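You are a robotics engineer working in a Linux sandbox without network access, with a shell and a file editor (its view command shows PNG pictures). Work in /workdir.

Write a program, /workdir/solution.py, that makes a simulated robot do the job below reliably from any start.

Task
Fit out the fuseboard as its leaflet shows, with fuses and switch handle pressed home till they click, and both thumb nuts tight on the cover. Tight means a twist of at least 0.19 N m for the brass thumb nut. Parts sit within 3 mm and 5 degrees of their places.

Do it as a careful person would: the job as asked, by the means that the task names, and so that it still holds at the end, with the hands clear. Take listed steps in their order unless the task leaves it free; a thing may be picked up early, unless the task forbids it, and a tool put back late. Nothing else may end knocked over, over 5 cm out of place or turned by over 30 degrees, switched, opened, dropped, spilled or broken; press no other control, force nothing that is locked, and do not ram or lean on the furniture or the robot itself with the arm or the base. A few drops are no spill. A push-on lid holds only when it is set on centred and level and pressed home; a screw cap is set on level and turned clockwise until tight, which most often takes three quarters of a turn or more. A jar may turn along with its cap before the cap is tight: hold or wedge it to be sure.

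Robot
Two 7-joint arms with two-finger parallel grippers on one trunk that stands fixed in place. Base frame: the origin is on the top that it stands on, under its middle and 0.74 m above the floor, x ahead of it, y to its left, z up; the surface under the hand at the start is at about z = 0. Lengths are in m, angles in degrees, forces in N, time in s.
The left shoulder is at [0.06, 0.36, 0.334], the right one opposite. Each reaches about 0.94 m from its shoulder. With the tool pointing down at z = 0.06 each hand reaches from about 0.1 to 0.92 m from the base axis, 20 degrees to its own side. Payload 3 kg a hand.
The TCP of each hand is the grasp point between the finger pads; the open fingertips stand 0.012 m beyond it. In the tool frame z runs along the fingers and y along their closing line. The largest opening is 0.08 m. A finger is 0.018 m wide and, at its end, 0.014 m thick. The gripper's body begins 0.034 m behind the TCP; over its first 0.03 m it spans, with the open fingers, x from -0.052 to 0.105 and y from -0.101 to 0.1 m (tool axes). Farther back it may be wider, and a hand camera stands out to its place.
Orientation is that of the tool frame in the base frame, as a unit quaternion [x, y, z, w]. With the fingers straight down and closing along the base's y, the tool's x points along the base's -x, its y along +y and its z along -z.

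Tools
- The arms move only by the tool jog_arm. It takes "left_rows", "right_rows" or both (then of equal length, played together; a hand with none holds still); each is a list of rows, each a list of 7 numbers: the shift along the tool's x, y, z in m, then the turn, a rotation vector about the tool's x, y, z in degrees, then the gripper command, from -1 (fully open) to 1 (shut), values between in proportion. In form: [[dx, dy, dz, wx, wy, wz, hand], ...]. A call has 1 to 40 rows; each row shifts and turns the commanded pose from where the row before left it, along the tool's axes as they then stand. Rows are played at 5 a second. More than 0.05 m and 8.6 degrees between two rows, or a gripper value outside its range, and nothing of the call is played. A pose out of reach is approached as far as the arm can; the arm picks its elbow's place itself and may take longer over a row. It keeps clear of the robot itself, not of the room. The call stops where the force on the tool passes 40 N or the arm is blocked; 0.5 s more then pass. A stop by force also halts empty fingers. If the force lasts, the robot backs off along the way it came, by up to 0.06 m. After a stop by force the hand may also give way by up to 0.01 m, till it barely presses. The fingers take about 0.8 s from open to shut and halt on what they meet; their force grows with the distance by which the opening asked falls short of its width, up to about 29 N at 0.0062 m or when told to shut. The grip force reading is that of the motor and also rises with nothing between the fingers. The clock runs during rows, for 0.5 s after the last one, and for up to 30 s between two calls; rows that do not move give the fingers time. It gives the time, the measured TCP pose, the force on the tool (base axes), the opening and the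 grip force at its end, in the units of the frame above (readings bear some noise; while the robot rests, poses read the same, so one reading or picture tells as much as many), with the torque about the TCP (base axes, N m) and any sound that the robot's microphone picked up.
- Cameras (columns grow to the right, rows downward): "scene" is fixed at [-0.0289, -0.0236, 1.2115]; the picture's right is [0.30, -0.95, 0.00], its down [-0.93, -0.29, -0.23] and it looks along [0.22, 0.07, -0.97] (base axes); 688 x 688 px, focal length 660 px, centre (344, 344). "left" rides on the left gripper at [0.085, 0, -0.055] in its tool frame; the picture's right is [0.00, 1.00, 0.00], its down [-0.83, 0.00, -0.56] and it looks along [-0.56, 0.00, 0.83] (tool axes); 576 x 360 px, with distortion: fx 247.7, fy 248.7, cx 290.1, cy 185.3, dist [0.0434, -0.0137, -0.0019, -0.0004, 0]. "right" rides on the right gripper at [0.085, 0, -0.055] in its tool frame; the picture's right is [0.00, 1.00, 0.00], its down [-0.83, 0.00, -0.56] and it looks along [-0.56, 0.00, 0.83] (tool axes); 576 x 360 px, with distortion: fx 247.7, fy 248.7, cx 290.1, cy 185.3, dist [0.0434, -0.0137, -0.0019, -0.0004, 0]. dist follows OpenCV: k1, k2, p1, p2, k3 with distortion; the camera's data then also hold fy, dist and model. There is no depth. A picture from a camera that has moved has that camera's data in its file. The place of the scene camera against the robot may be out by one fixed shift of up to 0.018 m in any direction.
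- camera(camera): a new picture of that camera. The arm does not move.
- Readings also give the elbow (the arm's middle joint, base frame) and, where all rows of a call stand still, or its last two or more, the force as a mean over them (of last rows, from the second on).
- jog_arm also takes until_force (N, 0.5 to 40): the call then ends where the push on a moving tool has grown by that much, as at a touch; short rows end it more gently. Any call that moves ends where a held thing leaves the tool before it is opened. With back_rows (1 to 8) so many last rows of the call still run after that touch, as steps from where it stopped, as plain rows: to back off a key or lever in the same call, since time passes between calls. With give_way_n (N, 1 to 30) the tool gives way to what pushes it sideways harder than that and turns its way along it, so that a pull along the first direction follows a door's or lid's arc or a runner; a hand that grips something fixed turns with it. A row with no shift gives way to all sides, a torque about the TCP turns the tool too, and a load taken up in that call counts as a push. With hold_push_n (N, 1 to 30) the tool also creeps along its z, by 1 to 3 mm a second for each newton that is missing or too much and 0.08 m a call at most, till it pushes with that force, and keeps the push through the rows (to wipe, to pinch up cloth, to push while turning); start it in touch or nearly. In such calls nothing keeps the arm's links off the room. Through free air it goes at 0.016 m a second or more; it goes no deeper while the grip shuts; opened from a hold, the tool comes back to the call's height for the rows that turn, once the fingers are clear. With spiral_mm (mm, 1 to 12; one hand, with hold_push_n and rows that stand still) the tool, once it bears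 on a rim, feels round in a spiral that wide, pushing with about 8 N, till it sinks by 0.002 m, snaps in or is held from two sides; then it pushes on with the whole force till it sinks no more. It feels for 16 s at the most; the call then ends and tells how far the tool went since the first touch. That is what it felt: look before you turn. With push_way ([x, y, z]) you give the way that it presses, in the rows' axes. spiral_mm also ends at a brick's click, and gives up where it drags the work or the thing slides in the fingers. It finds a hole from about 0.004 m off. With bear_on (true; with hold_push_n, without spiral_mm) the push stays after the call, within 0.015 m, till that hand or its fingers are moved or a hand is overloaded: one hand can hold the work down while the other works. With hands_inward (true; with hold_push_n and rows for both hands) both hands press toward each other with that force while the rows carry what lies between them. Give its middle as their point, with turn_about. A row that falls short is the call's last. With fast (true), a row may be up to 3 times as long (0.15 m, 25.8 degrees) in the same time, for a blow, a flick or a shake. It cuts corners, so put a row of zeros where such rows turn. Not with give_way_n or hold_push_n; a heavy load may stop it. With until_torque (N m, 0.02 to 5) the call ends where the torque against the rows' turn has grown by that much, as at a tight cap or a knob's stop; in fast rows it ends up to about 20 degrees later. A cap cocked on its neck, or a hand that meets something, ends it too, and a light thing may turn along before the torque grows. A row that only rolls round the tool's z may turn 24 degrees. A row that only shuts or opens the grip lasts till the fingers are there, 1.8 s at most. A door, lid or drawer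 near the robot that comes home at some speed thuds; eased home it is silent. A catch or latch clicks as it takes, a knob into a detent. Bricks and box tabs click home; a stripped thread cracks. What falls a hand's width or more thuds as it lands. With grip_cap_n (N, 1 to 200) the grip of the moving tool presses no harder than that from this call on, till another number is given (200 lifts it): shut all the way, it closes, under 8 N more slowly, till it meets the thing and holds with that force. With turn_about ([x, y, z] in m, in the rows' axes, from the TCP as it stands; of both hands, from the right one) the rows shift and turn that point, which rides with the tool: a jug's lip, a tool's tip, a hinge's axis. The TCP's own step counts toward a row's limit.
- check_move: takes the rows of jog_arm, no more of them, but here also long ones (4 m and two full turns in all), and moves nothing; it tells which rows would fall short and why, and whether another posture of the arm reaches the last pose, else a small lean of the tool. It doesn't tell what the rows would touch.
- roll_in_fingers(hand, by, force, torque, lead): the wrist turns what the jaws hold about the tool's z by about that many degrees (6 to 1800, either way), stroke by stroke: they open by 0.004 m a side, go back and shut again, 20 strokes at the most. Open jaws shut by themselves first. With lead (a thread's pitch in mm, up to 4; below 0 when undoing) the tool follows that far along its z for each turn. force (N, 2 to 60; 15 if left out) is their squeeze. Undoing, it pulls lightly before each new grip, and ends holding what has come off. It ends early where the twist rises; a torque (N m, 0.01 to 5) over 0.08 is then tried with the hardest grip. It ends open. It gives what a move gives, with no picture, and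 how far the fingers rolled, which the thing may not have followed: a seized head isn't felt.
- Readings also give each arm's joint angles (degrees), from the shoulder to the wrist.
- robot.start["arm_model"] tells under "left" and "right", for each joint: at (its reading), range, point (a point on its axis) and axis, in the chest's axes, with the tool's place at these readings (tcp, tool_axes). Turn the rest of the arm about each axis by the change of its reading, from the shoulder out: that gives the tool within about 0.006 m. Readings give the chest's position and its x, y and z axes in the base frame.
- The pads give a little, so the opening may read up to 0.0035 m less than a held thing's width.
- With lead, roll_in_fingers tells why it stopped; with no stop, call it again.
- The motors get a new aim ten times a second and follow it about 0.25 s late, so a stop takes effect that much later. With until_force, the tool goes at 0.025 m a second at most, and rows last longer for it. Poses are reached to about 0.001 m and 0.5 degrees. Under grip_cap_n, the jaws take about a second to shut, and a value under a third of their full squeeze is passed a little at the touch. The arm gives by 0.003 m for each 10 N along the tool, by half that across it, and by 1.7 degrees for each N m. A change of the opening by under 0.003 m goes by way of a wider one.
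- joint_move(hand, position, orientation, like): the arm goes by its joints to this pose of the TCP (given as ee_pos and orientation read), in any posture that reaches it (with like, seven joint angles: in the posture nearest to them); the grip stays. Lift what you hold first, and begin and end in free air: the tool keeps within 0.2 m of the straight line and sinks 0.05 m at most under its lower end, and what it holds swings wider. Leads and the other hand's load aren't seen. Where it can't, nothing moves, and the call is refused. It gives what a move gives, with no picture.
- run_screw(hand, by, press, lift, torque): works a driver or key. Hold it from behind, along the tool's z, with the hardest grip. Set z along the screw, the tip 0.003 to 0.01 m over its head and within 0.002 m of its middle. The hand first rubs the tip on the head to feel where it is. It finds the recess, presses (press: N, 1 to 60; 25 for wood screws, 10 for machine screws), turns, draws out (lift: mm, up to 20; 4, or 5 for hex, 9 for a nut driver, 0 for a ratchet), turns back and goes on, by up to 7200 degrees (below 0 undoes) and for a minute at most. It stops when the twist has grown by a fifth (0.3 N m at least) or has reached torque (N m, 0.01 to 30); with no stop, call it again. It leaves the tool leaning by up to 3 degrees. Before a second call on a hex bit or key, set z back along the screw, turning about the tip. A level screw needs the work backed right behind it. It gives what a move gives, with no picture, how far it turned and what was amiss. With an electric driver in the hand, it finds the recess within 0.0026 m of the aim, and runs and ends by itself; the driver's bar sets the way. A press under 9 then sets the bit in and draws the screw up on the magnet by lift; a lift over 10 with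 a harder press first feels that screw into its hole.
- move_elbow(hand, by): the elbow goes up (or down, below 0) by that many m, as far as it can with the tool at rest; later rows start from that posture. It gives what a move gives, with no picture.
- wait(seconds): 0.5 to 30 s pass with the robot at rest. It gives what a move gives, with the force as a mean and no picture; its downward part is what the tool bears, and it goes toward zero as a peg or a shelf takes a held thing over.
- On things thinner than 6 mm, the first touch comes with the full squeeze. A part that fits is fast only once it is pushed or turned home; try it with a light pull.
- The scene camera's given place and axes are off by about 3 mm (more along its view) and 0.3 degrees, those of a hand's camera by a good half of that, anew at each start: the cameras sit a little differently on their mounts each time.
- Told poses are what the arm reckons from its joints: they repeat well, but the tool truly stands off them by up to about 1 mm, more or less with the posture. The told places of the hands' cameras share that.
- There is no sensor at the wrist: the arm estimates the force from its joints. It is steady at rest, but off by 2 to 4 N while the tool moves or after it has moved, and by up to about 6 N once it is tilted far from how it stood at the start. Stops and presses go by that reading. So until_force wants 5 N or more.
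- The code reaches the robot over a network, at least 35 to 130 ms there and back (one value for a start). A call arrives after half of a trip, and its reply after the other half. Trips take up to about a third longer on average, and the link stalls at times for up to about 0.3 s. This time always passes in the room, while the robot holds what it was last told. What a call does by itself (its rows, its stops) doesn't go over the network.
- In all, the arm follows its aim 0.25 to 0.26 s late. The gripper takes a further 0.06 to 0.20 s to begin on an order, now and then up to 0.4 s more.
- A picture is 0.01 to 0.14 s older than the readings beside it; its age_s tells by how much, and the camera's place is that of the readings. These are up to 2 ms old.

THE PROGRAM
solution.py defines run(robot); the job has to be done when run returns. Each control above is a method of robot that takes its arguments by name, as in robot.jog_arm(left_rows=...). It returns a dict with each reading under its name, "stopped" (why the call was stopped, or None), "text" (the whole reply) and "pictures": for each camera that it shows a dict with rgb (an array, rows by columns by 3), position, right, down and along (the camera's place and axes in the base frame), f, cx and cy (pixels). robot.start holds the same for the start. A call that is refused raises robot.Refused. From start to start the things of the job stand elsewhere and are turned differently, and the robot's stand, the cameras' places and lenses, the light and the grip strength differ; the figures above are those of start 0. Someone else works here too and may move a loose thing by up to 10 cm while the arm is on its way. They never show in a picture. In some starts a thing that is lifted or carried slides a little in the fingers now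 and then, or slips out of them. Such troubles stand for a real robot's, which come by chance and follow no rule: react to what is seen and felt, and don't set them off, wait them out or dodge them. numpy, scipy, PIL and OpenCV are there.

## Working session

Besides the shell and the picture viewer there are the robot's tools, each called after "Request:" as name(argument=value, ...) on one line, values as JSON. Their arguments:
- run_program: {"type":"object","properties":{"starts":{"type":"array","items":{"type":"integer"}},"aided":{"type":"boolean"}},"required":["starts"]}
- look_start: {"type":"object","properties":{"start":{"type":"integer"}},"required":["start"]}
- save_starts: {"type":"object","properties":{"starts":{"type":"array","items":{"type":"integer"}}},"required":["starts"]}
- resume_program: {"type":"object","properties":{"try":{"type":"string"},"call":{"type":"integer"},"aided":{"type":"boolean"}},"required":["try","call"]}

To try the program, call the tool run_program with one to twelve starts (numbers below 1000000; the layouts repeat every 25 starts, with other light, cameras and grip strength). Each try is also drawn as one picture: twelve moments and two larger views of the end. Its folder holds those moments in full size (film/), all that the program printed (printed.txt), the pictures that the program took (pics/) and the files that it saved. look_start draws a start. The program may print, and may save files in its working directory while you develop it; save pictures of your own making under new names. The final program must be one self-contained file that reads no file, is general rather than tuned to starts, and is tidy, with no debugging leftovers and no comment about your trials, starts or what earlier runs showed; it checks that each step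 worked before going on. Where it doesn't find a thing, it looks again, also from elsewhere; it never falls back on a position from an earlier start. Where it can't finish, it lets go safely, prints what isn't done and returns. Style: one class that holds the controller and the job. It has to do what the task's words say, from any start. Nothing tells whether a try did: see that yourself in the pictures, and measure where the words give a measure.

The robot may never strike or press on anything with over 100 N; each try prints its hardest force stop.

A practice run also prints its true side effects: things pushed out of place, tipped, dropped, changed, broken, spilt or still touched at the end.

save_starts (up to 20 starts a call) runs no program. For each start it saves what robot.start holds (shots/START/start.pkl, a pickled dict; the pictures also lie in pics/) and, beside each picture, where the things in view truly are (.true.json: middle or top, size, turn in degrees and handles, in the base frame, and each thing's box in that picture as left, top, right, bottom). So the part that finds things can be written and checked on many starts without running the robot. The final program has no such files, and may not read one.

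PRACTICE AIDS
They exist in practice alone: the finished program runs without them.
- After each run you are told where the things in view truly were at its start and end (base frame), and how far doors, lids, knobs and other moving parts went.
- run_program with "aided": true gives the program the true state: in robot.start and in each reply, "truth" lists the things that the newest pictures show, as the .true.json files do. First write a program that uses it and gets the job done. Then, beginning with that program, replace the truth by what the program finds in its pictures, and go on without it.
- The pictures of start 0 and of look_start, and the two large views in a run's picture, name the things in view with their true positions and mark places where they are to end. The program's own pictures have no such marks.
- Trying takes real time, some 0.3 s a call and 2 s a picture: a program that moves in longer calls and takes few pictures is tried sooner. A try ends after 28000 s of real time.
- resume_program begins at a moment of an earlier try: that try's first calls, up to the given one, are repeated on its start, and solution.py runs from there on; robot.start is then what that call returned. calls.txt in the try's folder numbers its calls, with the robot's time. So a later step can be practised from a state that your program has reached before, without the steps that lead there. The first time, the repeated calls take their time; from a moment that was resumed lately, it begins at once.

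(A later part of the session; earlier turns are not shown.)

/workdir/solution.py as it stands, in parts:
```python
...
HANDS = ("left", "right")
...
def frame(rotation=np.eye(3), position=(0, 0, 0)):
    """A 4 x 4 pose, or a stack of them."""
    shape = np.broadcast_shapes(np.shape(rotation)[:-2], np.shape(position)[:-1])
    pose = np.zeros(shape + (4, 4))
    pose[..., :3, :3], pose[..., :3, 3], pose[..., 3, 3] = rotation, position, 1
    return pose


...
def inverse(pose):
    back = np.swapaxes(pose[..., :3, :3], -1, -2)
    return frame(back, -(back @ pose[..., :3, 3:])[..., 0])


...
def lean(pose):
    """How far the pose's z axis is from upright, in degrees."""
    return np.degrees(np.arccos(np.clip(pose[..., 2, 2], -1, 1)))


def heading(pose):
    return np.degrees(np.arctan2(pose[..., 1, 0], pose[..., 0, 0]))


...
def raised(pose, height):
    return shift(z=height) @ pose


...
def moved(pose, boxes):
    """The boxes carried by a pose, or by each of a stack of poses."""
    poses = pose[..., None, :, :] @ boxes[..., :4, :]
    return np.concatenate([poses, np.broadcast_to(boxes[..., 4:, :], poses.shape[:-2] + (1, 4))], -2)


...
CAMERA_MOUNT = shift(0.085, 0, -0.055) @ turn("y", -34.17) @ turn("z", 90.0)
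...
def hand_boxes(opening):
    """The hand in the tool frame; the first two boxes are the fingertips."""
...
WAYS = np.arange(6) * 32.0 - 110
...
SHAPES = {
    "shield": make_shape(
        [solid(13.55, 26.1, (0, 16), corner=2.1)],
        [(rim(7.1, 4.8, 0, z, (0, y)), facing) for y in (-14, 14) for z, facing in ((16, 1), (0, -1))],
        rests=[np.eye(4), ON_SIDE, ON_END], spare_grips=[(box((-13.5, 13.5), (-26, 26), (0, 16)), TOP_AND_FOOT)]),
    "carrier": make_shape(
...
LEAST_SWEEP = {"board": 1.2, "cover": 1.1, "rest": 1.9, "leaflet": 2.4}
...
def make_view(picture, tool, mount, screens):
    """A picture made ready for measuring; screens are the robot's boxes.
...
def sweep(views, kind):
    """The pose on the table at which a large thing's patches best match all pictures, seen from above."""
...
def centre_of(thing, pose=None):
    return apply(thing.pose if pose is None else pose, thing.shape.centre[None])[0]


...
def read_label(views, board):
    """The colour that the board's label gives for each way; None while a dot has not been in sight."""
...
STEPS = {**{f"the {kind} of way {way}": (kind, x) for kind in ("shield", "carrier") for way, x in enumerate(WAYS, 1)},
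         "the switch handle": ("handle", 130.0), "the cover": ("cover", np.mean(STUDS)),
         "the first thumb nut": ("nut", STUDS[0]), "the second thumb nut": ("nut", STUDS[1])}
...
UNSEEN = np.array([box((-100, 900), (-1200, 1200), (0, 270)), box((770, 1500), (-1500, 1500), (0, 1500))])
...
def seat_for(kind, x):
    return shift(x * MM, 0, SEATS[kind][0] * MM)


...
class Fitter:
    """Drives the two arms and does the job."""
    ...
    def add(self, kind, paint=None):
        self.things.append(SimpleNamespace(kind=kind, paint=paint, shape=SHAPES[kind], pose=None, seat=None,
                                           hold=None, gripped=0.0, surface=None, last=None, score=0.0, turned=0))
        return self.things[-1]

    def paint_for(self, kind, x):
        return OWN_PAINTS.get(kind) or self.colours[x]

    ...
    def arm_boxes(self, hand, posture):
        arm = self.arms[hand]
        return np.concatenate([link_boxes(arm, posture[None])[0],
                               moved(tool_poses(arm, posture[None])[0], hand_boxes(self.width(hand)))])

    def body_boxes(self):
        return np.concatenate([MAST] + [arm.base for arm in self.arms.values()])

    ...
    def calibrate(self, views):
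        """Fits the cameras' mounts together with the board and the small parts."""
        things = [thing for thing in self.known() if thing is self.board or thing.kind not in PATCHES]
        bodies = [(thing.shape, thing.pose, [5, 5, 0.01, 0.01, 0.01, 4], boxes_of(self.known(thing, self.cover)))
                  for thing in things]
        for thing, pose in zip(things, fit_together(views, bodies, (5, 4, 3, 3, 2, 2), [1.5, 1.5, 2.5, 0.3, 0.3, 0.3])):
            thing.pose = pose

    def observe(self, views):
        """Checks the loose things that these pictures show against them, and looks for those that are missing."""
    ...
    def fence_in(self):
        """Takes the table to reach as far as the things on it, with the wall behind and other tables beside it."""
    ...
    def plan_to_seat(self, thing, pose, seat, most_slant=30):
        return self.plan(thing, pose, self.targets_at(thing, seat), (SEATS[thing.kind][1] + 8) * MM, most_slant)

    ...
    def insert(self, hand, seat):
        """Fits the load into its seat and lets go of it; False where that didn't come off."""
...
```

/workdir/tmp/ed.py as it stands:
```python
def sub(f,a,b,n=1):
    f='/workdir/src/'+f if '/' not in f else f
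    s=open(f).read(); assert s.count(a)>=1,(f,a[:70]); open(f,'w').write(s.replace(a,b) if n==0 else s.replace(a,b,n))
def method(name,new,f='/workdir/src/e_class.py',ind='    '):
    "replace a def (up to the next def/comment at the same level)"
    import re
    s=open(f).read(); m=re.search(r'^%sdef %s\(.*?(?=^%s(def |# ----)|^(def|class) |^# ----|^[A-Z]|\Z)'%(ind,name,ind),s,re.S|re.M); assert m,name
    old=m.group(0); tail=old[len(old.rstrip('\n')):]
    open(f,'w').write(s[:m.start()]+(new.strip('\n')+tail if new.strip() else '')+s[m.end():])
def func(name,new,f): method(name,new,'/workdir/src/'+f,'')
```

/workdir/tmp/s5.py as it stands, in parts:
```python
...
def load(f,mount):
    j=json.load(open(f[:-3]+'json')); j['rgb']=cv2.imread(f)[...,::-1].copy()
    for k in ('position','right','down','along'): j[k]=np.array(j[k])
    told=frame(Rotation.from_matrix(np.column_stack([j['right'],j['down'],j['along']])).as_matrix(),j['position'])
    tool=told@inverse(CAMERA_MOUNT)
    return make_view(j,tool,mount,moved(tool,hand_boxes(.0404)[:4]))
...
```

Request:
run_program(starts=[158,154,123,124,121])

```text
start 158: the program ran to its end; ended at 424 s after 114 calls; force stops 0; side effects: none; picture: runs/051_start158/film.png
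truly, at the start (base frame, m): spare fuseboard middle [0.333, 0.148, 0.06], turned -87.0 degrees; red fuse shield middle [0.539, -0.211, 0.008], turned 177.0 degrees; blue fuse shield middle [0.537, -0.005, 0.008], turned -52.0 degrees; white fuse shield middle [0.34, -0.152, 0.008], turned 176.0 degrees; green fuse shield middle [0.417, -0.165, 0.008], turned -127.0 degrees; yellow fuse shield middle [0.491, -0.346, 0.008], turned 40.0 degrees; clear fuse cover middle [0.514, 0.418, 0.033], turned 176.0 degrees; red fuse carrier middle [0.118, 0.48, 0.02], turned -160.0 degrees; blue fuse carrier middle [0.512, 0.277, 0.02], turned -152.0 degrees; white fuse carrier middle [0.393, 0.524, 0.02], turned -158.0 degrees; green fuse carrier middle [0.078, 0.562, 0.02], turned -142.0 degrees; white fuse carrier middle [0.496, 0.518, 0.02], turned 44.0 degrees; yellow fuse carrier middle [0.173, 0.432, 0.02], turned -163.0 degrees; main switch handle middle [0.518, 0.098, 0.012], turned 35.0 degrees; brass thumb nut middle [0.457, 0.042, 0.007], turned -104.0 degrees; fuseboard leaflet middle [0.694, 0.15, 0.133], turned -90.0 degrees
truly, at the end (base frame, m): spare fuseboard middle [0.333, 0.148, 0.06], turned -87.0 degrees; red fuse shield middle [0.539, -0.211, 0.008], turned 177.0 degrees; white fuse shield middle [0.34, -0.152, 0.008], turned 176.0 degrees; green fuse shield middle [0.417, -0.165, 0.008], turned -127.0 degrees; yellow fuse shield middle [0.491, -0.346, 0.008], turned 40.0 degrees; clear fuse cover middle [0.514, 0.418, 0.033], turned 176.0 degrees; red fuse carrier middle [0.118, 0.48, 0.02], turned -160.0 degrees; blue fuse carrier middle [0.512, 0.277, 0.02], turned -152.0 degrees; white fuse carrier middle [0.393, 0.524, 0.02], turned -158.0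 degrees; green fuse carrier middle [0.078, 0.562, 0.02], turned -142.0 degrees; white fuse carrier middle [0.496, 0.518, 0.02], turned 44.0 degrees; yellow fuse carrier middle [0.173, 0.432, 0.02], turned -163.0 degrees; white pizza box left lid wing middle [0.182, -0.912, 0.002], turned to 0.0 degrees (shut 90.0, open 0.0); white pizza box lid flap middle [0.29, -0.802, 0.002], turned to 0.0 degrees (shut 90.0, open 0.0); white pizza box lid middle [0.29, -0.915, 0.002], turned to 0.0 degrees (shut 90.0, open 0.0)
truly, parts that move: white pizza box lid flap turns from 90 (shut) to 0 (open) degrees: 0 at the start, 0 to 0 on the way, 0 at the end; white pizza box left lid wing turns from 90 (shut) to 0 (open) degrees: 0 at the start, 0 to 0 on the way, 0 at the end; white pizza box lid turns from 90 (shut) to 0 (open) degrees: 0 at the start, 0 to 0 on the way, 0 at the end
Held up: the red shield can't be seated
Held up: the red shield can't be seated
Not done: the shield of way 1, the shield of way 2, the shield of way 3, the shield of way 4, the shield of way 5, the shield of way 6, the carrier of way 1, the carrier of way 2, the carrier of way 3, the carrier of way 4, the carrier of way 5, the carrier of way 6, the switch handle, the cover, the first thumb nut, the second thumb nut.

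start 154: the program ran to its end; ended at 1467 s after 878 calls; force stops 1, the hardest at 40 N; side effects: none; picture: runs/051_start154/film.png
truly, at the start (base frame, m): spare fuseboard middle [0.288, -0.015, 0.06], turned -88.0 degrees; red fuse shield middle [0.477, -0.292, 0.008], turned -2.0 degrees; blue fuse shield middle [0.13, -0.107, 0.008], turned -57.0 degrees; green fuse shield middle [0.199, -0.277, 0.008], turned 74.0 degrees; white fuse shield middle [0.352, -0.3, 0.008], turned -1.0 degrees; yellow fuse shield middle [0.466, -0.026, 0.008], turned 109.0 degrees; clear fuse cover middle [0.512, 0.307, 0.033], turned -167.0 degrees; red fuse carrier middle [0.511, 0.431, 0.02], turned -23.0 degrees; blue fuse carrier middle [0.417, 0.085, 0.02], turned -25.0 degrees; white fuse carrier middle [0.347, 0.375, 0.02], turned -12.0 degrees; white fuse carrier middle [0.474, 0.194, 0.02], turned 68.0 degrees; main switch handle middle [0.505, -0.374, 0.012], turned -5.0 degrees; brass thumb nut middle [0.353, -0.408, 0.007], turned -74.0 degrees; brass thumb nut middle [0.404, 0.006, 0.007], turned -134.0 degrees; fuseboard leaflet middle [0.635, 0.004, 0.133], turned -90.0 degrees
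truly, at the end (base frame, m): spare fuseboard middle [0.287, -0.015, 0.06], turned -89.0 degrees; red fuse shield middle [0.285, 0.095, 0.066], turned 90.0 degrees; blue fuse shield middle [0.286, 0.063, 0.066], turned 91.0 degrees; white fuse shield middle [0.287, -0.033, 0.066], turned 91.0 degrees; green fuse shield middle [0.287, -0.001, 0.066], turned -89.0 degrees; white fuse shield middle [0.286, 0.031, 0.066], turned 91.0 degrees; yellow fuse shield middle [0.288, -0.065, 0.066], turned 91.0 degrees; clear fuse cover middle [0.287, 0.017, 0.09], turned 91.0 degrees; red fuse carrier middle [0.286, 0.095, 0.083], turned -89.0 degrees; blue fuse carrier middle [0.286, 0.064, 0.083], turned -89.0 degrees; white fuse carrier middle [0.288, -0.033, 0.084], turned -88.0 degrees; green fuse carrier middle [0.287, 0.0, 0.083], turned -90.0 degrees; white fuse carrier middle [0.287, 0.032, 0.083], turned 91.0 degrees; yellow fuse carrier middle [0.288, -0.065, 0.083], turned -89.0 degrees; brass thumb nut middle [0.285, 0.125, 0.115], turned 164.0 degrees; white pizza box lid flap middle [0.24, -0.952, 0.002], turned to 0.0 degrees (shut 90.0, open 0.0)
truly, parts that move: white pizza box lid flap turns from 90 (shut) to 0 (open) degrees: 0 at the start, 0 to 0 on the way, 0 at the end
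The green carrier slipped out of the fingers.
The green carrier slipped out of the fingers.
The green carrier slipped out of the fingers.
The white carrier slipped out of the fingers.
The brown cover slipped out of the fingers.
The fuseboard is fitted out.

start 123: the program ran to its end; ended at 921 s after 556 calls; force stops 0; side effects: none; picture: runs/051_start123/film.png
truly, at the start (base frame, m): spare fuseboard middle [0.322, -0.082, 0.06], turned -179.0 degrees; red fuse shield middle [0.281, -0.212, 0.008], turned -126.0 degrees; blue fuse shield middle [0.337, -0.428, 0.008], turned 180.0 degrees; white fuse shield middle [0.277, -0.3, 0.008], turned -95.0 degrees; green fuse shield middle [0.21, -0.488, 0.008], turned -50.0 degrees; white fuse shield middle [0.475, -0.199, 0.008], turned -89.0 degrees; yellow fuse shield middle [0.143, -0.2, 0.008], turned 81.0 degrees; clear fuse cover middle [0.393, 0.17, 0.033], turned -97.0 degrees; red fuse carrier middle [0.559, 0.078, 0.02], turned -142.0 degrees; blue fuse carrier middle [0.295, 0.04, 0.028], turned -90.0 degrees; white fuse carrier middle [0.1, 0.176, 0.02], turned -56.0 degrees; green fuse carrier middle [0.473, 0.203, 0.02], turned -168.0 degrees; white fuse carrier middle [0.2, 0.206, 0.02], turned -146.0 degrees; yellow fuse carrier middle [0.199, 0.043, 0.02], turned -110.0 degrees; main switch handle middle [0.594, -0.602, 0.012], turned -174.0 degrees; brass thumb nut middle [0.442, -0.327, 0.007], turned 85.0 degrees
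truly, at the end (base frame, m): spare fuseboard middle [0.322, -0.081, 0.06], turned -180.0 degrees; red fuse shield middle [0.431, -0.081, 0.066], turned 180.0 degrees; blue fuse shield middle [0.4, -0.08, 0.066], turned -180.0 degrees; white fuse shield middle [0.368, -0.081, 0.066], turned 0.0 degrees; green fuse shield middle [0.336, -0.081, 0.066], turned -180.0 degrees; white fuse shield middle [0.304, -0.082, 0.066], turned 0.0 degrees; yellow fuse shield middle [0.272, -0.082, 0.066], turned -180.0 degrees; clear fuse cover middle [0.353, -0.081, 0.09], turned -180.0 degrees; red fuse carrier middle [0.432, -0.081, 0.083], turned 180.0 degrees; blue fuse carrier middle [0.4, -0.081, 0.083], turned -180.0 degrees; white fuse carrier middle [0.304, -0.081, 0.083], turned -180.0 degrees; green fuse carrier middle [0.336, -0.081, 0.083], turned -180.0 degrees; white fuse carrier middle [0.368, -0.081, 0.083], turned 180.0 degrees; yellow fuse carrier middle [0.272, -0.081, 0.083], turned 180.0 degrees; main switch handle middle [0.192, -0.082, 0.082], turned -180.0 degrees; brass thumb nut middle [0.462, -0.081, 0.115], turned -53.0 degrees
The fuseboard is fitted out.

start 124: the program ran to its end; ended at 996 s after 581 calls; force stops 0; side effects: none; picture: runs/051_start124/film.png
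truly, at the start (base frame, m): spare fuseboard middle [0.335, -0.188, 0.06], turned -87.0 degrees; red fuse shield middle [0.388, -0.571, 0.008], turned -161.0 degrees; blue fuse shield middle [0.587, -0.475, 0.008], turned -140.0 degrees; white fuse shield middle [0.502, -0.408, 0.008], turned -51.0 degrees; green fuse shield middle [0.367, -0.486, 0.008], turned 86.0 degrees; white fuse shield middle [0.527, -0.269, 0.008], turned 130.0 degrees; yellow fuse shield middle [0.243, -0.435, 0.008], turned -135.0 degrees; clear fuse cover middle [0.504, -0.086, 0.033], turned 74.0 degrees; red fuse carrier middle [0.194, -0.166, 0.02], turned -2.0 degrees; blue fuse carrier middle [0.402, 0.067, 0.02], turned 147.0 degrees; white fuse carrier middle [0.382, 0.203, 0.02], turned 31.0 degrees; green fuse carrier middle [0.107, 0.146, 0.02], turned -108.0 degrees; white fuse carrier middle [0.223, 0.268, 0.02], turned 112.0 degrees; main switch handle middle [0.222, -0.545, 0.012], turned 6.0 degrees; brass thumb nut middle [0.41, -0.423, 0.007], turned -11.0 degrees; brass thumb nut middle [0.315, -0.414, 0.007], turned 80.0 degrees
truly, at the end (base frame, m): spare fuseboard middle [0.335, -0.188, 0.06], turned -87.0 degrees; red fuse shield middle [0.33, -0.079, 0.066], turned -87.0 degrees; blue fuse shield middle [0.332, -0.11, 0.066], turned -87.0 degrees; white fuse shield middle [0.333, -0.142, 0.066], turned 93.0 degrees; green fuse shield middle [0.335, -0.174, 0.066], turned -88.0 degrees; white fuse shield middle [0.336, -0.206, 0.066], turned 92.0 degrees; yellow fuse shield middle [0.338, -0.238, 0.066], turned -87.0 degrees; clear fuse cover middle [0.334, -0.159, 0.09], turned 92.0 degrees; red fuse carrier middle [0.33, -0.078, 0.083], turned 93.0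 degrees; blue fuse carrier middle [0.331, -0.11, 0.083], turned 93.0 degrees; white fuse carrier middle [0.333, -0.142, 0.083], turned 92.0 degrees; green fuse carrier middle [0.334, -0.174, 0.083], turned -87.0 degrees; white fuse carrier middle [0.336, -0.206, 0.083], turned 93.0 degrees; yellow fuse carrier middle [0.337, -0.238, 0.083], turned 92.0 degrees; main switch handle middle [0.341, -0.318, 0.082], turned -88.0 degrees; brass thumb nut middle [0.329, -0.048, 0.115], turned 29.0 degrees
The green carrier slipped out of the fingers.
The white carrier slipped out of the fingers.
The fuseboard is fitted out.

start 121: the program ran to its end; ended at 998 s after 603 calls; force stops 0; side effects: none; picture: runs/051_start121/film.png
truly, at the start (base frame, m): spare fuseboard middle [0.237, 0.087, 0.06], turned -115.0 degrees; red fuse shield middle [0.241, -0.32, 0.008], turned 27.0 degrees; blue fuse shield middle [0.479, -0.084, 0.008], turned -86.0 degrees; white fuse shield middle [0.519, -0.244, 0.008], turned -177.0 degrees; green fuse shield middle [0.258, -0.197, 0.008], turned -19.0 degrees; white fuse shield middle [0.311, -0.295, 0.008], turned 108.0 degrees; yellow fuse shield middle [0.439, 0.056, 0.008], turned -145.0 degrees; clear fuse cover middle [0.404, 0.445, 0.033], turned -85.0 degrees; red fuse carrier middle [0.5, 0.11, 0.02], turned 16.0 degrees; blue fuse carrier middle [0.426, 0.27, 0.02], turned 52.0 degrees; green fuse carrier middle [0.494, 0.408, 0.02], turned 157.0 degrees; white fuse carrier middle [0.436, 0.195, 0.02], turned 139.0 degrees; yellow fuse carrier middle [0.216, 0.381, 0.011], turned -30.0 degrees; main switch handle middle [0.403, -0.348, 0.012], turned -74.0 degrees; brass thumb nut middle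 [0.651, -0.09, 0.007], turned -140.0 degrees; brass thumb nut middle [0.328, -0.176, 0.007], turned -146.0 degrees
truly, at the end (base frame, m): spare fuseboard middle [0.237, 0.087, 0.06], turned -116.0 degrees; red fuse shield middle [0.284, 0.186, 0.066], turned -116.0 degrees; blue fuse shield middle [0.27, 0.158, 0.066], turned -115.0 degrees; white fuse shield middle [0.229, 0.071, 0.066], turned -116.0 degrees; green fuse shield middle [0.243, 0.1, 0.066], turned -116.0 degrees; white fuse shield middle [0.256, 0.129, 0.066], turned 65.0 degrees; yellow fuse shield middle [0.215, 0.042, 0.066], turned -116.0 degrees; clear fuse cover middle [0.249, 0.115, 0.091], turned 64.0 degrees; red fuse carrier middle [0.284, 0.186, 0.083], turned 64.0 degrees; blue fuse carrier middle [0.27, 0.158, 0.083], turned 64.0 degrees; white fuse carrier middle [0.229, 0.071, 0.083], turned 65.0 degrees; green fuse carrier middle [0.243, 0.1, 0.083], turned 64.0 degrees; white fuse carrier middle [0.257, 0.129, 0.083], turned 65.0 degrees; yellow fuse carrier middle [0.215, 0.042, 0.083], turned 65.0 degrees; main switch handle middle [0.18, -0.03, 0.082], turned -115.0 degrees; brass thumb nut middle [0.297, 0.214, 0.115], turned -134.0 degrees
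The fuseboard is fitted out.
```

```bash
cd /workdir; awk '{printf "%s:%s:%s ", $1, $2, substr($4,1,5)}' runs/051_start158/calls.txt; echo; python - <<'EOF'
import sys,json,glob; sys.path.insert(0,'.')
from solution import *
for f in sorted(glob.glob('runs/051_start158/pics/*_[lr]*.json')):
    j=json.load(open(f)); told=frame(Rotation.from_matrix(np.column_stack([j['right'],j['down'],j['along']])).as_matrix(),j['position'])
    tl=told@inverse(CAMERA_MOUNT); print(f.split('/')[-1],(tl[:3,3]*1e3).round(),'%.0f'%lean(tl), end=' | ')
EOF
sed -n 1418,1562p solution.py
```

```text
1:1.6:jog_a 2:3.9:joint 3:6.0:joint 4:8.7:joint 5:8.8:camer 6:11.8:joint 7:11.9:camer 8:14.9:joint 9:14.9:camer 10:16.9:joint 11:16.9:camer 12:18.9:joint 13:18.9:camer 14:20.5:jog_a 15:23.6:joint 16:25.8:joint 17:27.7:joint 18:27.8:camer 19:30.1:joint 20:30.1:camer 21:32.5:joint 22:32.5:camer 23:34.5:joint 24:34.5:camer 25:36.4:joint 26:36.4:camer 27:57.0:joint 28:58.8:joint 29:58.8:camer 30:62.8:joint 31:62.8:camer 32:65.2:joint 33:68.0:joint 34:70.8:joint 35:73.6:joint 36:76.2:joint 37:77.4:joint 38:77.4:camer 39:80.8:joint 40:80.9:camer 41:111.6:jog_a 42:113.8:joint 43:116.6:joint 44:119.4:joint 45:119.4:camer 46:122.4:joint 47:122.5:camer 48:124.4:joint 49:124.5:camer 50:126.9:joint 51:127.0:camer 52:128.8:joint 53:129.0:camer 54:130.6:joint 55:130.7:camer 56:132.4:joint 57:132.5:camer 58:135.1:joint 59:135.2:camer 60:135.9:jog_a 61:138.3:joint 62:140.5:joint 63:143.0:joint 64:143.1:camer 65:146.0:joint 66:146.1:camer 67:147.8:joint 68:147.9:camer 69:151.1:joint 70:151.2:camer 71:153.8:joint 72:153.9:camer 73:156.2:joint 74:156.3:camer 75:158.1:joint 76:158.3:camer 77:160.2:joint 78:160.3:camer 79:191.1:jog_a 80:193.4:joint 81:195.7:joint 82:199.2:joint 83:199.3:camer 84:201.6:joint 85:201.7:camer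 86:232.4:jog_a 87:235.1:joint 88:239.1:joint 89:239.2:camer 90:241.5:joint 91:241.6:camer 92:272.4:jog_a 93:274.9:joint 94:274.9:camer 95:277.3:joint 96:277.4:camer 97:308.5:jog_a 98:309.5:jog_a 99:311.9:joint 100:314.4:joint 101:345.4:jog_a 102:348.6:joint 103:348.7:camer 104:351.1:joint 105:351.1:camer 106:381.9:jog_a 107:384.3:joint 108:384.4:camer 109:386.8:joint 110:386.9:camer 111:417.9:jog_a 112:418.9:jog_a 113:421.9:joint 114:424.2:joint 
000_left.json [482. 388. 305.] 180 | 000_right.json [ 683. -145.  281.] 180 | 006_left.json [149. 697. 328.] 146 | 009_left.json [414. 536. 328.] 146 | 011_left.json [475. 185. 328.] 146 | 014_left.json [216.  45. 328.] 146 | 016_left.json [420. 170. 435.] 170 | 022_right.json [ 149. -697.  326.] 146 | 025_right.json [ 414. -537.  327.] 146 | 027_right.json [ 474. -185.  327.] 146 | 029_right.json [216. -46. 326.] 146 | 032_right.json [ 419. -170.  434.] 170 | 036_right.json [332. 124. 268.] 150 | 039_right.json [329. 173. 268.] 150 | 048_left.json [332. 124. 269.] 150 | 051_left.json [329. 173. 270.] 150 | 058_left.json [-31. 643. 328.] 146 | 060_left.json [346. 798. 328.] 146 | 062_left.json [598. 582. 328.] 146 | 065_left.json [359. 362. 328.] 146 | 067_left.json [480. 103. 323.] 165 | 069_left.json [128.  95. 328.] 146 | 071_left.json [336. -11. 327.] 146 | 074_left.json [420. 169. 435.] 170 | 080_right.json [ -31. -643.  327.] 146 | 082_right.json [ 346. -799.  327.] 146 | 084_right.json [ 598. -583.  327.] 146 | 087_right.json [ 361. -363.  327.] 146 | 089_right.json [ 481. -104.  321.] 165 | 091_right.json [129. -95. 326.] 146 | 093_right.json [336.  10. 327.] 146 | 096_right.json [ 419. -170.  434.] 170 | 102_left.json [528. 501. 288.] 146 | 105_left.json [506. 556. 288.] 146 | 110_right.json [ 570. -231.  287.] 146 | 112_right.json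 [ 552. -176.  287.] 146 | 116_right.json [ 571. -233.  287.] 146 | 118_right.json [ 552. -176.  287.] 146 | 127_right.json [ 570. -232.  287.] 146 | 129_right.json [ 553. -176.  287.] 146 | 133_right.json [ 570. -233.  287.] 146 | 135_right.json [ 553. -176.  287.] 146 |         """The grasps on a thing that leave room for the hand, with the best few tool poses of each."""
        grasps = []
        for grasp in grasps_on(thing.shape, pose, pitch, makeshift):
            tight, roomy = (crowding(clearance(moved(grasp.tools, hand_boxes(grasp.span + gap)), around, 0.01)) + cost
                            for gap, cost in ((0.005, 0.7), (0.011, 0)))
            costs = grasp.costs + np.minimum(tight, roomy) + abs(pitch) / 20
            few = np.argsort(costs)[:min(40, np.isfinite(costs).sum())]
            if len(few):
                grasp.openings = grasp.span + np.where(tight < roomy, 0.005, 0.011)[few]
                grasp.tools, grasp.holds, grasp.costs = grasp.tools[few], grasp.holds[few], costs[few]
                grasps.append(grasp)
        return grasps

    def plan(self, thing, pose, targets, rise, most_slant, makeshift=False):
        """The cheapest way to take a thing from a pose to one of the targets: hand, grasp and both descents."""
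        bases = [grown(arm.base, KEEP_OFF) for arm in self.arms.values()]
        around = np.concatenate([boxes_of(self.known(thing)), TABLE, grown(MAST, 3 * MM), *bases])
        obstacles = {hand: self.obstacles(hand, thing) for hand in HANDS}
        best = hopeless = SimpleNamespace(cost=np.inf)

        def way_down(hand, tool, height, opening, hold):
            load = moved(hold, thing.shape.boxes)
            return self.remembered((hand, opening), tool, lambda: self.descent(
                hand, tool, height, opening, load, obstacles[hand])) or hopeless

        for pitch in PITCHES:
            if abs(pitch) / 20 + 0.5 > best.cost:
                break
            options = []
            for grasp, target in product(self.remembered((pitch, makeshift, id(thing)), pose, lambda: self.free_grasps(
                    thing, pose, pitch, makeshift, around)), targets):
                places = target @ inverse(grasp.holds)
                slant = 180 - lean(places[0])
                if slant < most_slant and grasp.costs[0] + 0.3 < best.cost:
                    gaps = clearance(moved(places, hand_boxes(grasp.width + 0.011)), around, 0.01)
                    costs = grasp.costs + crowding(gaps) + (slant / 45) ** 2
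                    options.append((costs.min(), grasp, costs.argmin(), target))
            for (cost, grasp, k, target), hand in product(sorted(options, key=lambda option: option[0]), HANDS):
                cost += 0.3 * self.is_parked(hand)
                if cost + 0.3 < best.cost:
                    hold = grasp.holds[k]
                    pick = way_down(hand, grasp.tools[k], lift_for(thing), grasp.openings[k], hold)
                    if cost + pick.cost + 0.15 < best.cost:
                        cost += pick.cost + way_down(hand, target @ inverse(hold), rise, grasp.width + 0.011, hold).cost
                        if cost < best.cost:
                            best = SimpleNamespace(cost=cost, hand=hand, pick=pick, hold=hold, width=grasp.width,
                                                   span=grasp.span, opening=grasp.openings[k], target=target)
        return None if best is hopeless else best

    def targets_at(self, thing, seat):
        """The poses in which a thing fits a seat on the board."""
        spins = [turn("z", spin) for spin in np.arange(0.0, 360, thing.shape.spin or 30)]
        if thing.kind == "shield":
            spins += [spin @ thing.shape.rests[0] @ shift(z=thing.shape.size[2]) @ UPSIDE_DOWN for spin in spins]
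        return self.board.pose @ seat @ np.array(spins)

    def plan_to_seat(self, thing, pose, seat, most_slant=30):
        return self.plan(thing, pose, self.targets_at(thing, seat), (SEATS[thing.kind][1] + 8) * MM, most_slant)

    def free_spots(self, thing, near):
        """Places on the table with room round them, the handiest first."""
        spots = np.mgrid[0.1:0.7:0.025, -0.7:0.7:0.025].reshape(2, -1).T
        spots = spots[(spots @ self.table.equations[:, :2].T + self.table.equations[:, 2]).max(1) < 0]
        around = np.concatenate([boxes_of(self.known(thing)), self.body_boxes()])
        column = np.array([box((0, 0), (0, 0), (10, 30))])
        gaps = clearance(moved(shift(*spots.T), column), around, 0.13) - thing.shape.size[:2].min() / 2
        reach = np.array([np.linalg.norm(spots - arm.point[0, :2], axis=1) for arm in self.arms.values()])
        costs = (-12 * gaps + 6 * np.maximum(0.36 - reach, 0).sum(0) + 2 * np.maximum(reach - 0.65, 0).sum(0)
                 + np.linalg.norm(spots - near[:2], axis=1))
        chosen = []
        for k in np.argsort(costs):
            if gaps[k] > 0.035 and all(np.linalg.norm(spots[k] - spot) > 0.07 for spot in chosen + [near[:2]]):
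                chosen.append(spots[k])
        return chosen[:10]

    def targets_on(self, thing, spot, rest):
        """The poses in which a thing can lie at a spot in this way without touching anything."""
        middle = shift(*-centre_of(thing, rest)[:2]) @ rest
        targets = shift(*spot) @ turn("z", np.arange(0.0, 360, 30)) @ middle
        around = np.concatenate([boxes_of(self.known(thing)), self.body_boxes()])
        return targets[clearance(moved(targets, thing.shape.boxes), around) > 0.015]

    def plan_righting(self, thing, pose, seat, spots):
        """A move to one of the spots that turns a thing upright, ready to be seated, or at least more nearly so."""
        flat = thing.kind == "shield" and lean(pose) > 135
        for rest, spot in product(thing.shape.rests + thing.shape.tilts, spots):
            if lean(rest) < 1 or lean(rest) < lean(pose) - 45 and not flat:
                plan = self.plan(thing, pose, self.targets_on(thing, spot, rest), 0.03, 68, makeshift=lean(pose) > 135)
                if plan and (lean(rest) > 1 or self.plan_to_seat(thing, plan.target, seat)):
                    return plan
        return None

    def plan_shifting(self, thing, pose, seat, spots):
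        """A move, by any grasp that will do, to a spot where a thing lies as before but can be got at."""
        rest = shift(z=-apply(pose, thing.shape.corners)[:, 2].min()) @ pose
        for spot in spots:
            targets = list(self.targets_on(thing, spot, rest))
            for _ in range(4):
                plan = self.plan(thing, pose, targets, 0.03, 68, makeshift=True)
                if plan is None:
                    break
                if self.plan_to_seat(thing, plan.target, seat) or self.plan_righting(thing, plan.target, seat, [spot]):
                    return plan
                targets = [target for target in targets if angle(target, plan.target) > 40]
        return None

    def plan_next_move(self, things, seat, stages=range(4)):
        """A plan for one of the things: straight to the seat if there is a good one, else by way of the table."""
        for stage, thing in product(stages, things):
            for hand, arm in self.arms.items():
                if np.linalg.norm((centre_of(thing) - arm.point[0])[:2]) < 0.28:
                    self.parked[hand] = self.parking(hand, centre_of(thing))
            self.memo.clear()
            if stage in (0, 3):
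                plan = self.plan_to_seat(thing, thing.pose, seat, 45 if stage else 30)
            else:
                planner = self.plan_righting if stage == 1 else self.plan_shifting
                plan = planner(thing, thing.pose, seat, self.free_spots(thing, centre_of(thing)))
            if plan:
                plan.thing, plan.direct = thing, stage in (0, 3)
                return plan
        return None

    def way_to(self, hand, targets, rise):
        """Carries the load to a hover above the handiest of the targets; gives that descent, or None."""
        thing, ways = self.loads[hand], []
        opening, obstacles = self.width(hand) + 0.011, self.obstacles(hand)
        places = targets @ inverse(thing.hold)
        for target, place, cost in zip(targets, places, crowding(
                clearance(moved(places, hand_boxes(opening)), obstacles, 0.01) + 0.5 * MM)):
            way = np.isfinite(cost) and lean(place) > 110 and self.descent(
                hand, place, rise, opening, self.load_boxes(hand), obstacles)
            if way:
                way.target, way.cost = target, way.cost + cost + 0.1 * abs(way.posture - self.posture(hand)).max()
                ways.append(way)
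        for way in sorted(ways, key=lambda way: way.cost):
            if self.travel(hand, way.posture) and self.in_reach(hand, [way.low, way.pose]):
                return way
            if not self.holding(hand):
                break
            self.failed.append((hand, way.pose))
        return None

    # ---- handling
```

View /workdir/runs/051_start158/film.png

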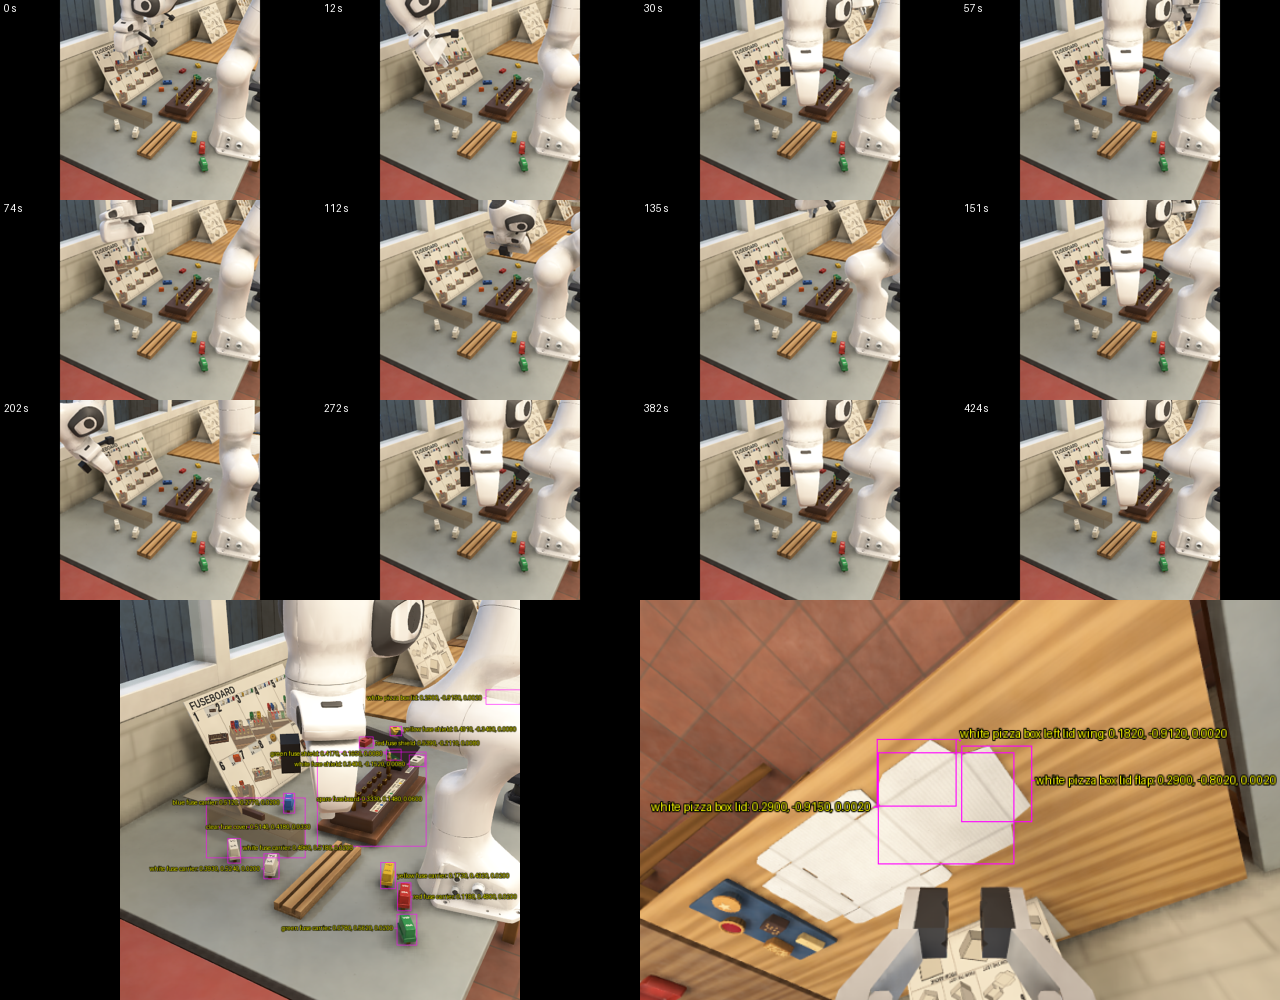

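```bash
cd /workdir; cat > tmp/s8.py <<'EOF'
import sys,json,glob,pickle,time; sys.path.insert(0,'.')
from solution import *
import solution
st=pickle.load(open('shots/8/start.pkl','rb'))
f=Fitter(SimpleNamespace(start=st))
def load(n):
    out=[]
    for p in sorted(glob.glob('runs/051_start158/pics/%03d_[lr]*.png'%n)):
        h=p.split('_')[-1][:-4]; j=json.load(open(p[:-3]+'json')); j['rgb']=cv2.imread(p)[...,::-1].copy()
        for k in ('position','right','down','along'): j[k]=np.array(j[k])
        told=frame(Rotation.from_matrix(np.column_stack([j['right'],j['down'],j['along']])).as_matrix(),j['position']); tool=told@inverse(CAMERA_MOUNT)
        o=HANDS[h=='left']
        out.append(make_view(j,tool,f.mounts[h],np.concatenate([moved(tool,hand_boxes(.08 if n==0 else 0)[:4]),f.body_boxes(),f.arm_boxes(o,f.parked[o])])))
    return out
L=lambda *ns:[v for n in ns for v in load(n)]
def show(tag):
    print(tag,'%.0fs'%time.process_time(),'; '.join('%s %s %s'%(t.paint,t.kind,None if t.pose is None else '%s y%.0f l%.0f s%.2f'%((centre_of(t)*1e3).round(),heading(t.pose),lean(t.pose),t.score)) for t in f.things),flush=True)
V=L(0,6,9,11,14,16,22,25,27,29,32); f.observe(V); show('first')
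for k in ('leaflet','rest'): print(k,sweep(V,k)[0],LEAST_SWEEP[k],flush=True)
f.unseen=UNSEEN.copy(); f.unseen[0,:4]=raised(UNSEEN[0,:4],-0.2); f.calibrate(V); V+=L(36,39,48,51); f.calibrate(V)
f.colours=dict(zip(WAYS,read_label(V,f.board)))
for kind,x in STEPS.values():
    if kind!='cover': f.add(kind,f.paint_for(kind,x))
f.observe(V); show('second')
V+=L(58,60,62,65,67,69,71,74,80,82,84,87,89,91,93,96); f.observe(V); f.calibrate(V); f.fence_in(); show('third')
pickle.dump([(t.kind,t.paint,t.pose) for t in f.things],open('tmp/th158.pkl','wb'))
red=[t for t in f.things if (t.kind,t.paint)==('shield','red')][0]
print(f.plan_to_seat(red,red.pose,seat_for('shield',WAYS[0])) is not None)
EOF
timeout 200 python tmp/s8.py > tmp/o158.txt 2>&1 &
python - <<'EOF'
import cv2,numpy as np
d='/workdir/runs/051_start158/pics/'
ims=[cv2.imread(d+n+'.png')[::-1,::-1] for n in ('016_left','032_right','110_right','102_left','036_right','048_left')]
cv2.imwrite('/workdir/tmp/a.png',np.vstack([np.hstack(ims[i:i+2]) for i in (0,2,4)]))
EOF
sleep 40; cat tmp/o158.txt; grep -n "^def sweep" -A32 solution.py; grep -n "LEAST_SWEEP =" solution.py
```

```text
first 15s None board [332. 148.  60.] y-87 l0 s0.00; brown cover [514. 417.  33.] y176 l0 s0.00; None rest [294. 489.   9.] y90 l0 s0.00; None leaflet [340. 155. 131.] y-84 l0 s0.00
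leaflet 2.6703947 2.4
rest 2.57261 1.9
656:def sweep(views, kind):
657-    """The pose on the table at which a large thing's patches best match all pictures, seen from above."""
658-    cell, origin = 5 * MM, np.array([-0.1, -0.9])
659-    grid = np.mgrid[0:200, 0:360].transpose(1, 2, 0) * cell + origin
660-    maps = {}
661-    for paint, height in {patch[:2] for patch in PATCHES[kind]}:
662-        points = np.column_stack([grid.reshape(-1, 2), np.full(grid.size // 2, height * MM)])
663-        total, count = np.zeros(len(points)), np.zeros(len(points))
664-        for view in views:
665-            seen = in_sight(view, points)
666-            total[seen] += sample(paint_map(view, paint), project(view, points[seen]))
667-            count += seen
668-        maps[paint, height] = (total / np.maximum(count, 1)).reshape(grid.shape[:2]).astype(np.float32)
669-    found = []
670-    for yaw in np.arange(0.0, 360, 4):
671-        local = np.mgrid[-55:56, -55:56].transpose(1, 2, 0) * cell / MM @ turn("z", yaw)[:2, :2]
672-        score = 0
673-        for paint, height, xs, ys, weight in PATCHES[kind]:
674-            depth = np.minimum(local - [xs[0], ys[0]], [xs[1], ys[1]] - local).min(2)
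675-            kernel = np.clip(depth * MM / cell + 0.5, 0, 1)
676-            score = score + cv2.filter2D(maps[paint, height], -1, kernel * weight / kernel.sum(),
677-                                         borderType=cv2.BORDER_CONSTANT)
678-        found.append((score.max(), shift(*grid.reshape(-1, 2)[score.argmax()]) @ turn("z", yaw)))
679-    return max(found, key=lambda entry: entry[0])
680-
681-
682-# ---------------------------------------------------------------- finding things
683-
684-def boxes_of(things):
685-    return np.concatenate([np.zeros((0, 5, 4))] + [moved(thing.pose, thing.shape.boxes) for thing in things])
686-
687-
688-def centre_of(thing, pose=None):
431:LEAST_SWEEP = {"board": 1.2, "cover": 1.1, "rest": 1.9, "leaflet": 2.4}
```

View /workdir/tmp/a.png

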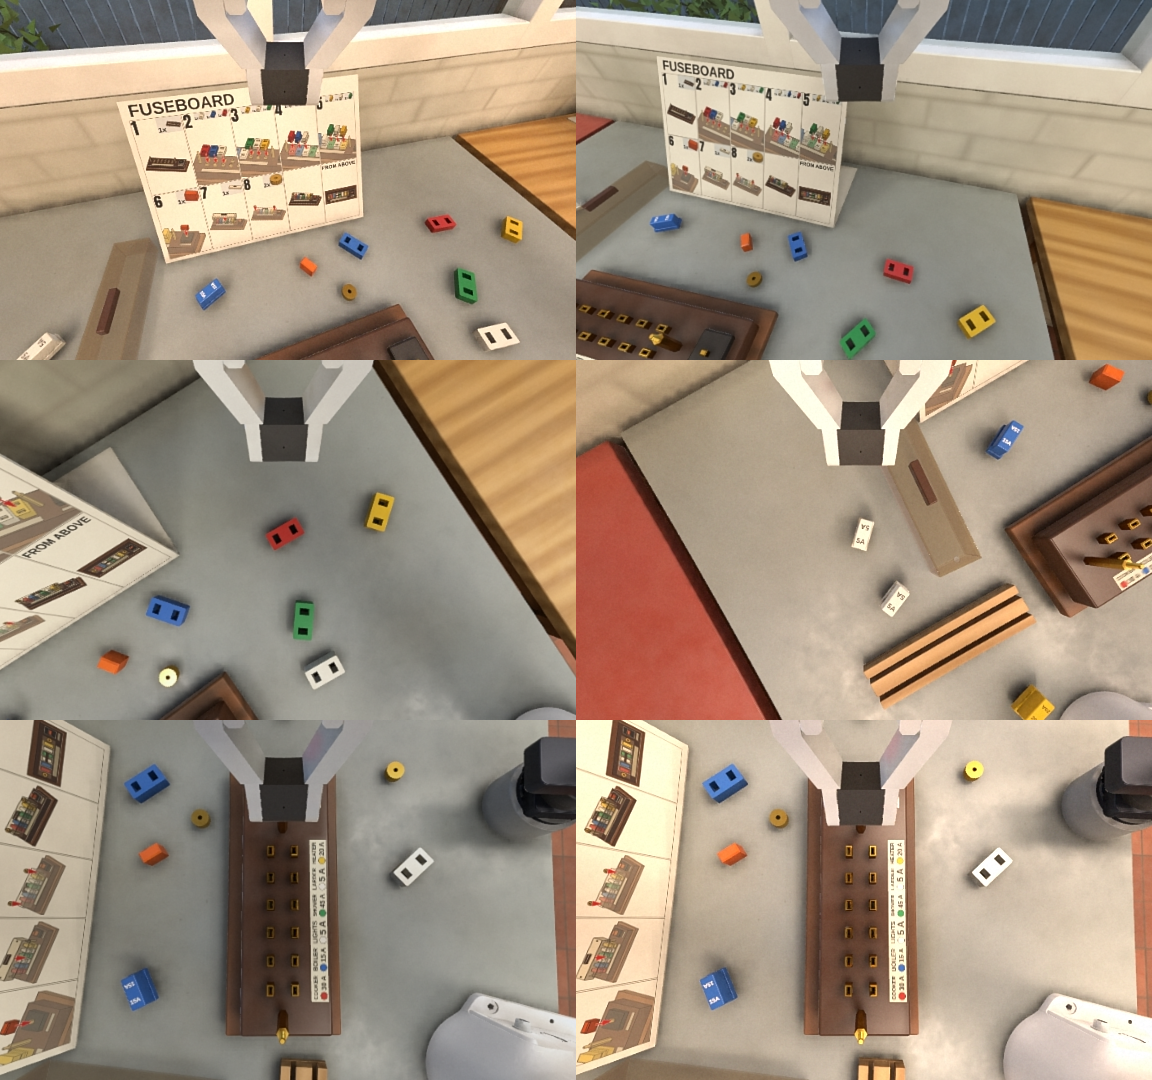

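```bash
cd /workdir; cat tmp/o158.txt | tail -n +4; pkill -f s8.py; grep -n "^PATCHES" -A22 solution.py; grep -n '"leaflet": make_shape' -A8 solution.py; grep -n "sweep(" solution.py
python - <<'EOF'
import sys; sys.path.insert(0,'tmp')
from ed import *
sub('/workdir/tmp/s8.py',"V=L(0,6,9,11,14,16,22,25,27,29,32); f.observe(V); show('first')","V=L(0,6,9,11,14,16,22,25,27,29,32)\nif len(sys.argv)>1: exec(open(sys.argv[1]).read()); sys.exit()\nf.observe(V); show('first')")
open('tmp/s9.py','w').write('''
import inspect
src=inspect.getsource(solution.sweep).replace("        found.append","        score=np.where(np.linalg.norm(grid-AV,axis=2)<0.2,-9,score)\\n        found.append")
solution.AV=np.array([.332,.148]); exec(src,solution.__dict__)
s,p=solution.sweep(V,'leaflet'); print(s,p[:3,3],heading(p),centre_of(mk:=SimpleNamespace(shape=SHAPES['leaflet'],pose=p)))
''')
EOF
python tmp/s8.py tmp/s9.py
```

```text
408:PATCHES = {
409-    "board": [("brown", 58, (-160, 160), (-30, 48), 1), ("white", 59, (-124, 64), (-51, -36), 1),
410-              ("white", 59, (110, 150), (-46, -38), 0.3), ("white", 59, (-160, 160), (-28, 48), -0.7),
411-              ("brown", 23, (-180, 180), (-75, 75), 2), ("brown", 23, (-215, 215), (-110, 110), -2)],
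412-    "cover": [("smoky", 50, (-120, 120), (-28, 28), 3), ("smoky", 50, (-145, 145), (-55, 55), -3),
413-              ("brown", 65, (-28, 28), (-5, 5), 0.8), ("brown", 65, (-120, 120), (-28, 28), -0.8)],
414-    "rest": [("wood", 19, (-122, 122), (-29, 29), 1.5), ("wood", 19, (-122, 122), (-7, 7), 0.8),
415-             ("wood", 19, (-122, 122), (-17, -11), -0.4), ("wood", 19, (-122, 122), (11, 17), -0.4),
416-             ("table", 0, (-160, 160), (-70, 70), 2), ("table", 0, (-125, 125), (-30, 30), -1)],
417-    "leaflet": [("paper", 10, (-205, 205), (-96, -86), 0.7), ("paper", 75, (-205, 205), (-65, -50), 0.7),
418-                ("brown", 135, (-110, 205), (-36, -20), 1), ("table", 0, (-205, 205), (-125, -101), 1)]
419-    + [("table", 0, xs, (-100, -60), 0.4) for xs in ((-250, -215), (215, 250))]}
420-
421-# Hue and its half width in degrees, saturation and brightness, all with the table as neutral grey of 1.
422-PAINTS = {
423-    "red": (1, 9, (0.42, 2), (0.4, 9)), "orange": (18, 8, (0.52, 2), (0.55, 9)),
424-    "yellow": (44, 9, (0.48, 2), (0.55, 9)), "brass": (42, 16, (0.3, 2), (0.3, 9)),
425-    "green": (137, 35, (0.22, 2), (0.25, 9)), "blue": (220, 30, (0.28, 2), (0.3, 9)),
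426-    "white": (0, 360, (-1, 0.22), (1.25, 9)), "brown": (12, 18, (0.12, 0.62), (0.1, 0.8)),
427-    "smoky": (36, 16, (0.12, 0.38), (0.5, 1.25)), "wood": (30, 7, (0.32, 0.6), (0.9, 9)),
428-    "paper": (25, 35, (0.055, 0.25), (0.7, 9)), "table": (0, 360, (-1, 0.07), (0.5, 9))}
429-LEVELS = {"board": (23, 58.5, 71), "rest": (8, 19), "cover": (50,)}
430-COVER_MATCH, FAINT_MATCH, GOOD_MATCH, SURE_MATCH = 0.12, 0.24, 0.42, 0.58
403:    "leaflet": make_shape([solid(210, 2, (0, 297), (0, 2), pose=shift(y=-0.0965) @ turn("x", -27.0)),
404-                           solid(210, 2, (0, 271), (0, -2), pose=shift(y=0.0965) @ turn("x", 12.5)),
405-                           solid(209, 66, (0, 70), (0, 12)), solid(209, 38, (70, 150), (0, 22))], step=10)}
406-
407-# Large things seen from above, as patches: paint, height, x range, y range, weight.
408-PATCHES = {
409-    "board": [("brown", 58, (-160, 160), (-30, 48), 1), ("white", 59, (-124, 64), (-51, -36), 1),
410-              ("white", 59, (110, 150), (-46, -38), 0.3), ("white", 59, (-160, 160), (-28, 48), -0.7),
411-              ("brown", 23, (-180, 180), (-75, 75), 2), ("brown", 23, (-215, 215), (-110, 110), -2)],
656:def sweep(views, kind):
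1275:        score, pose = sweep(views, thing.kind)
2.6583743 [0.69 0.13 0.  ] -87.99999999999999 [0.69       0.13       0.13140649]
```

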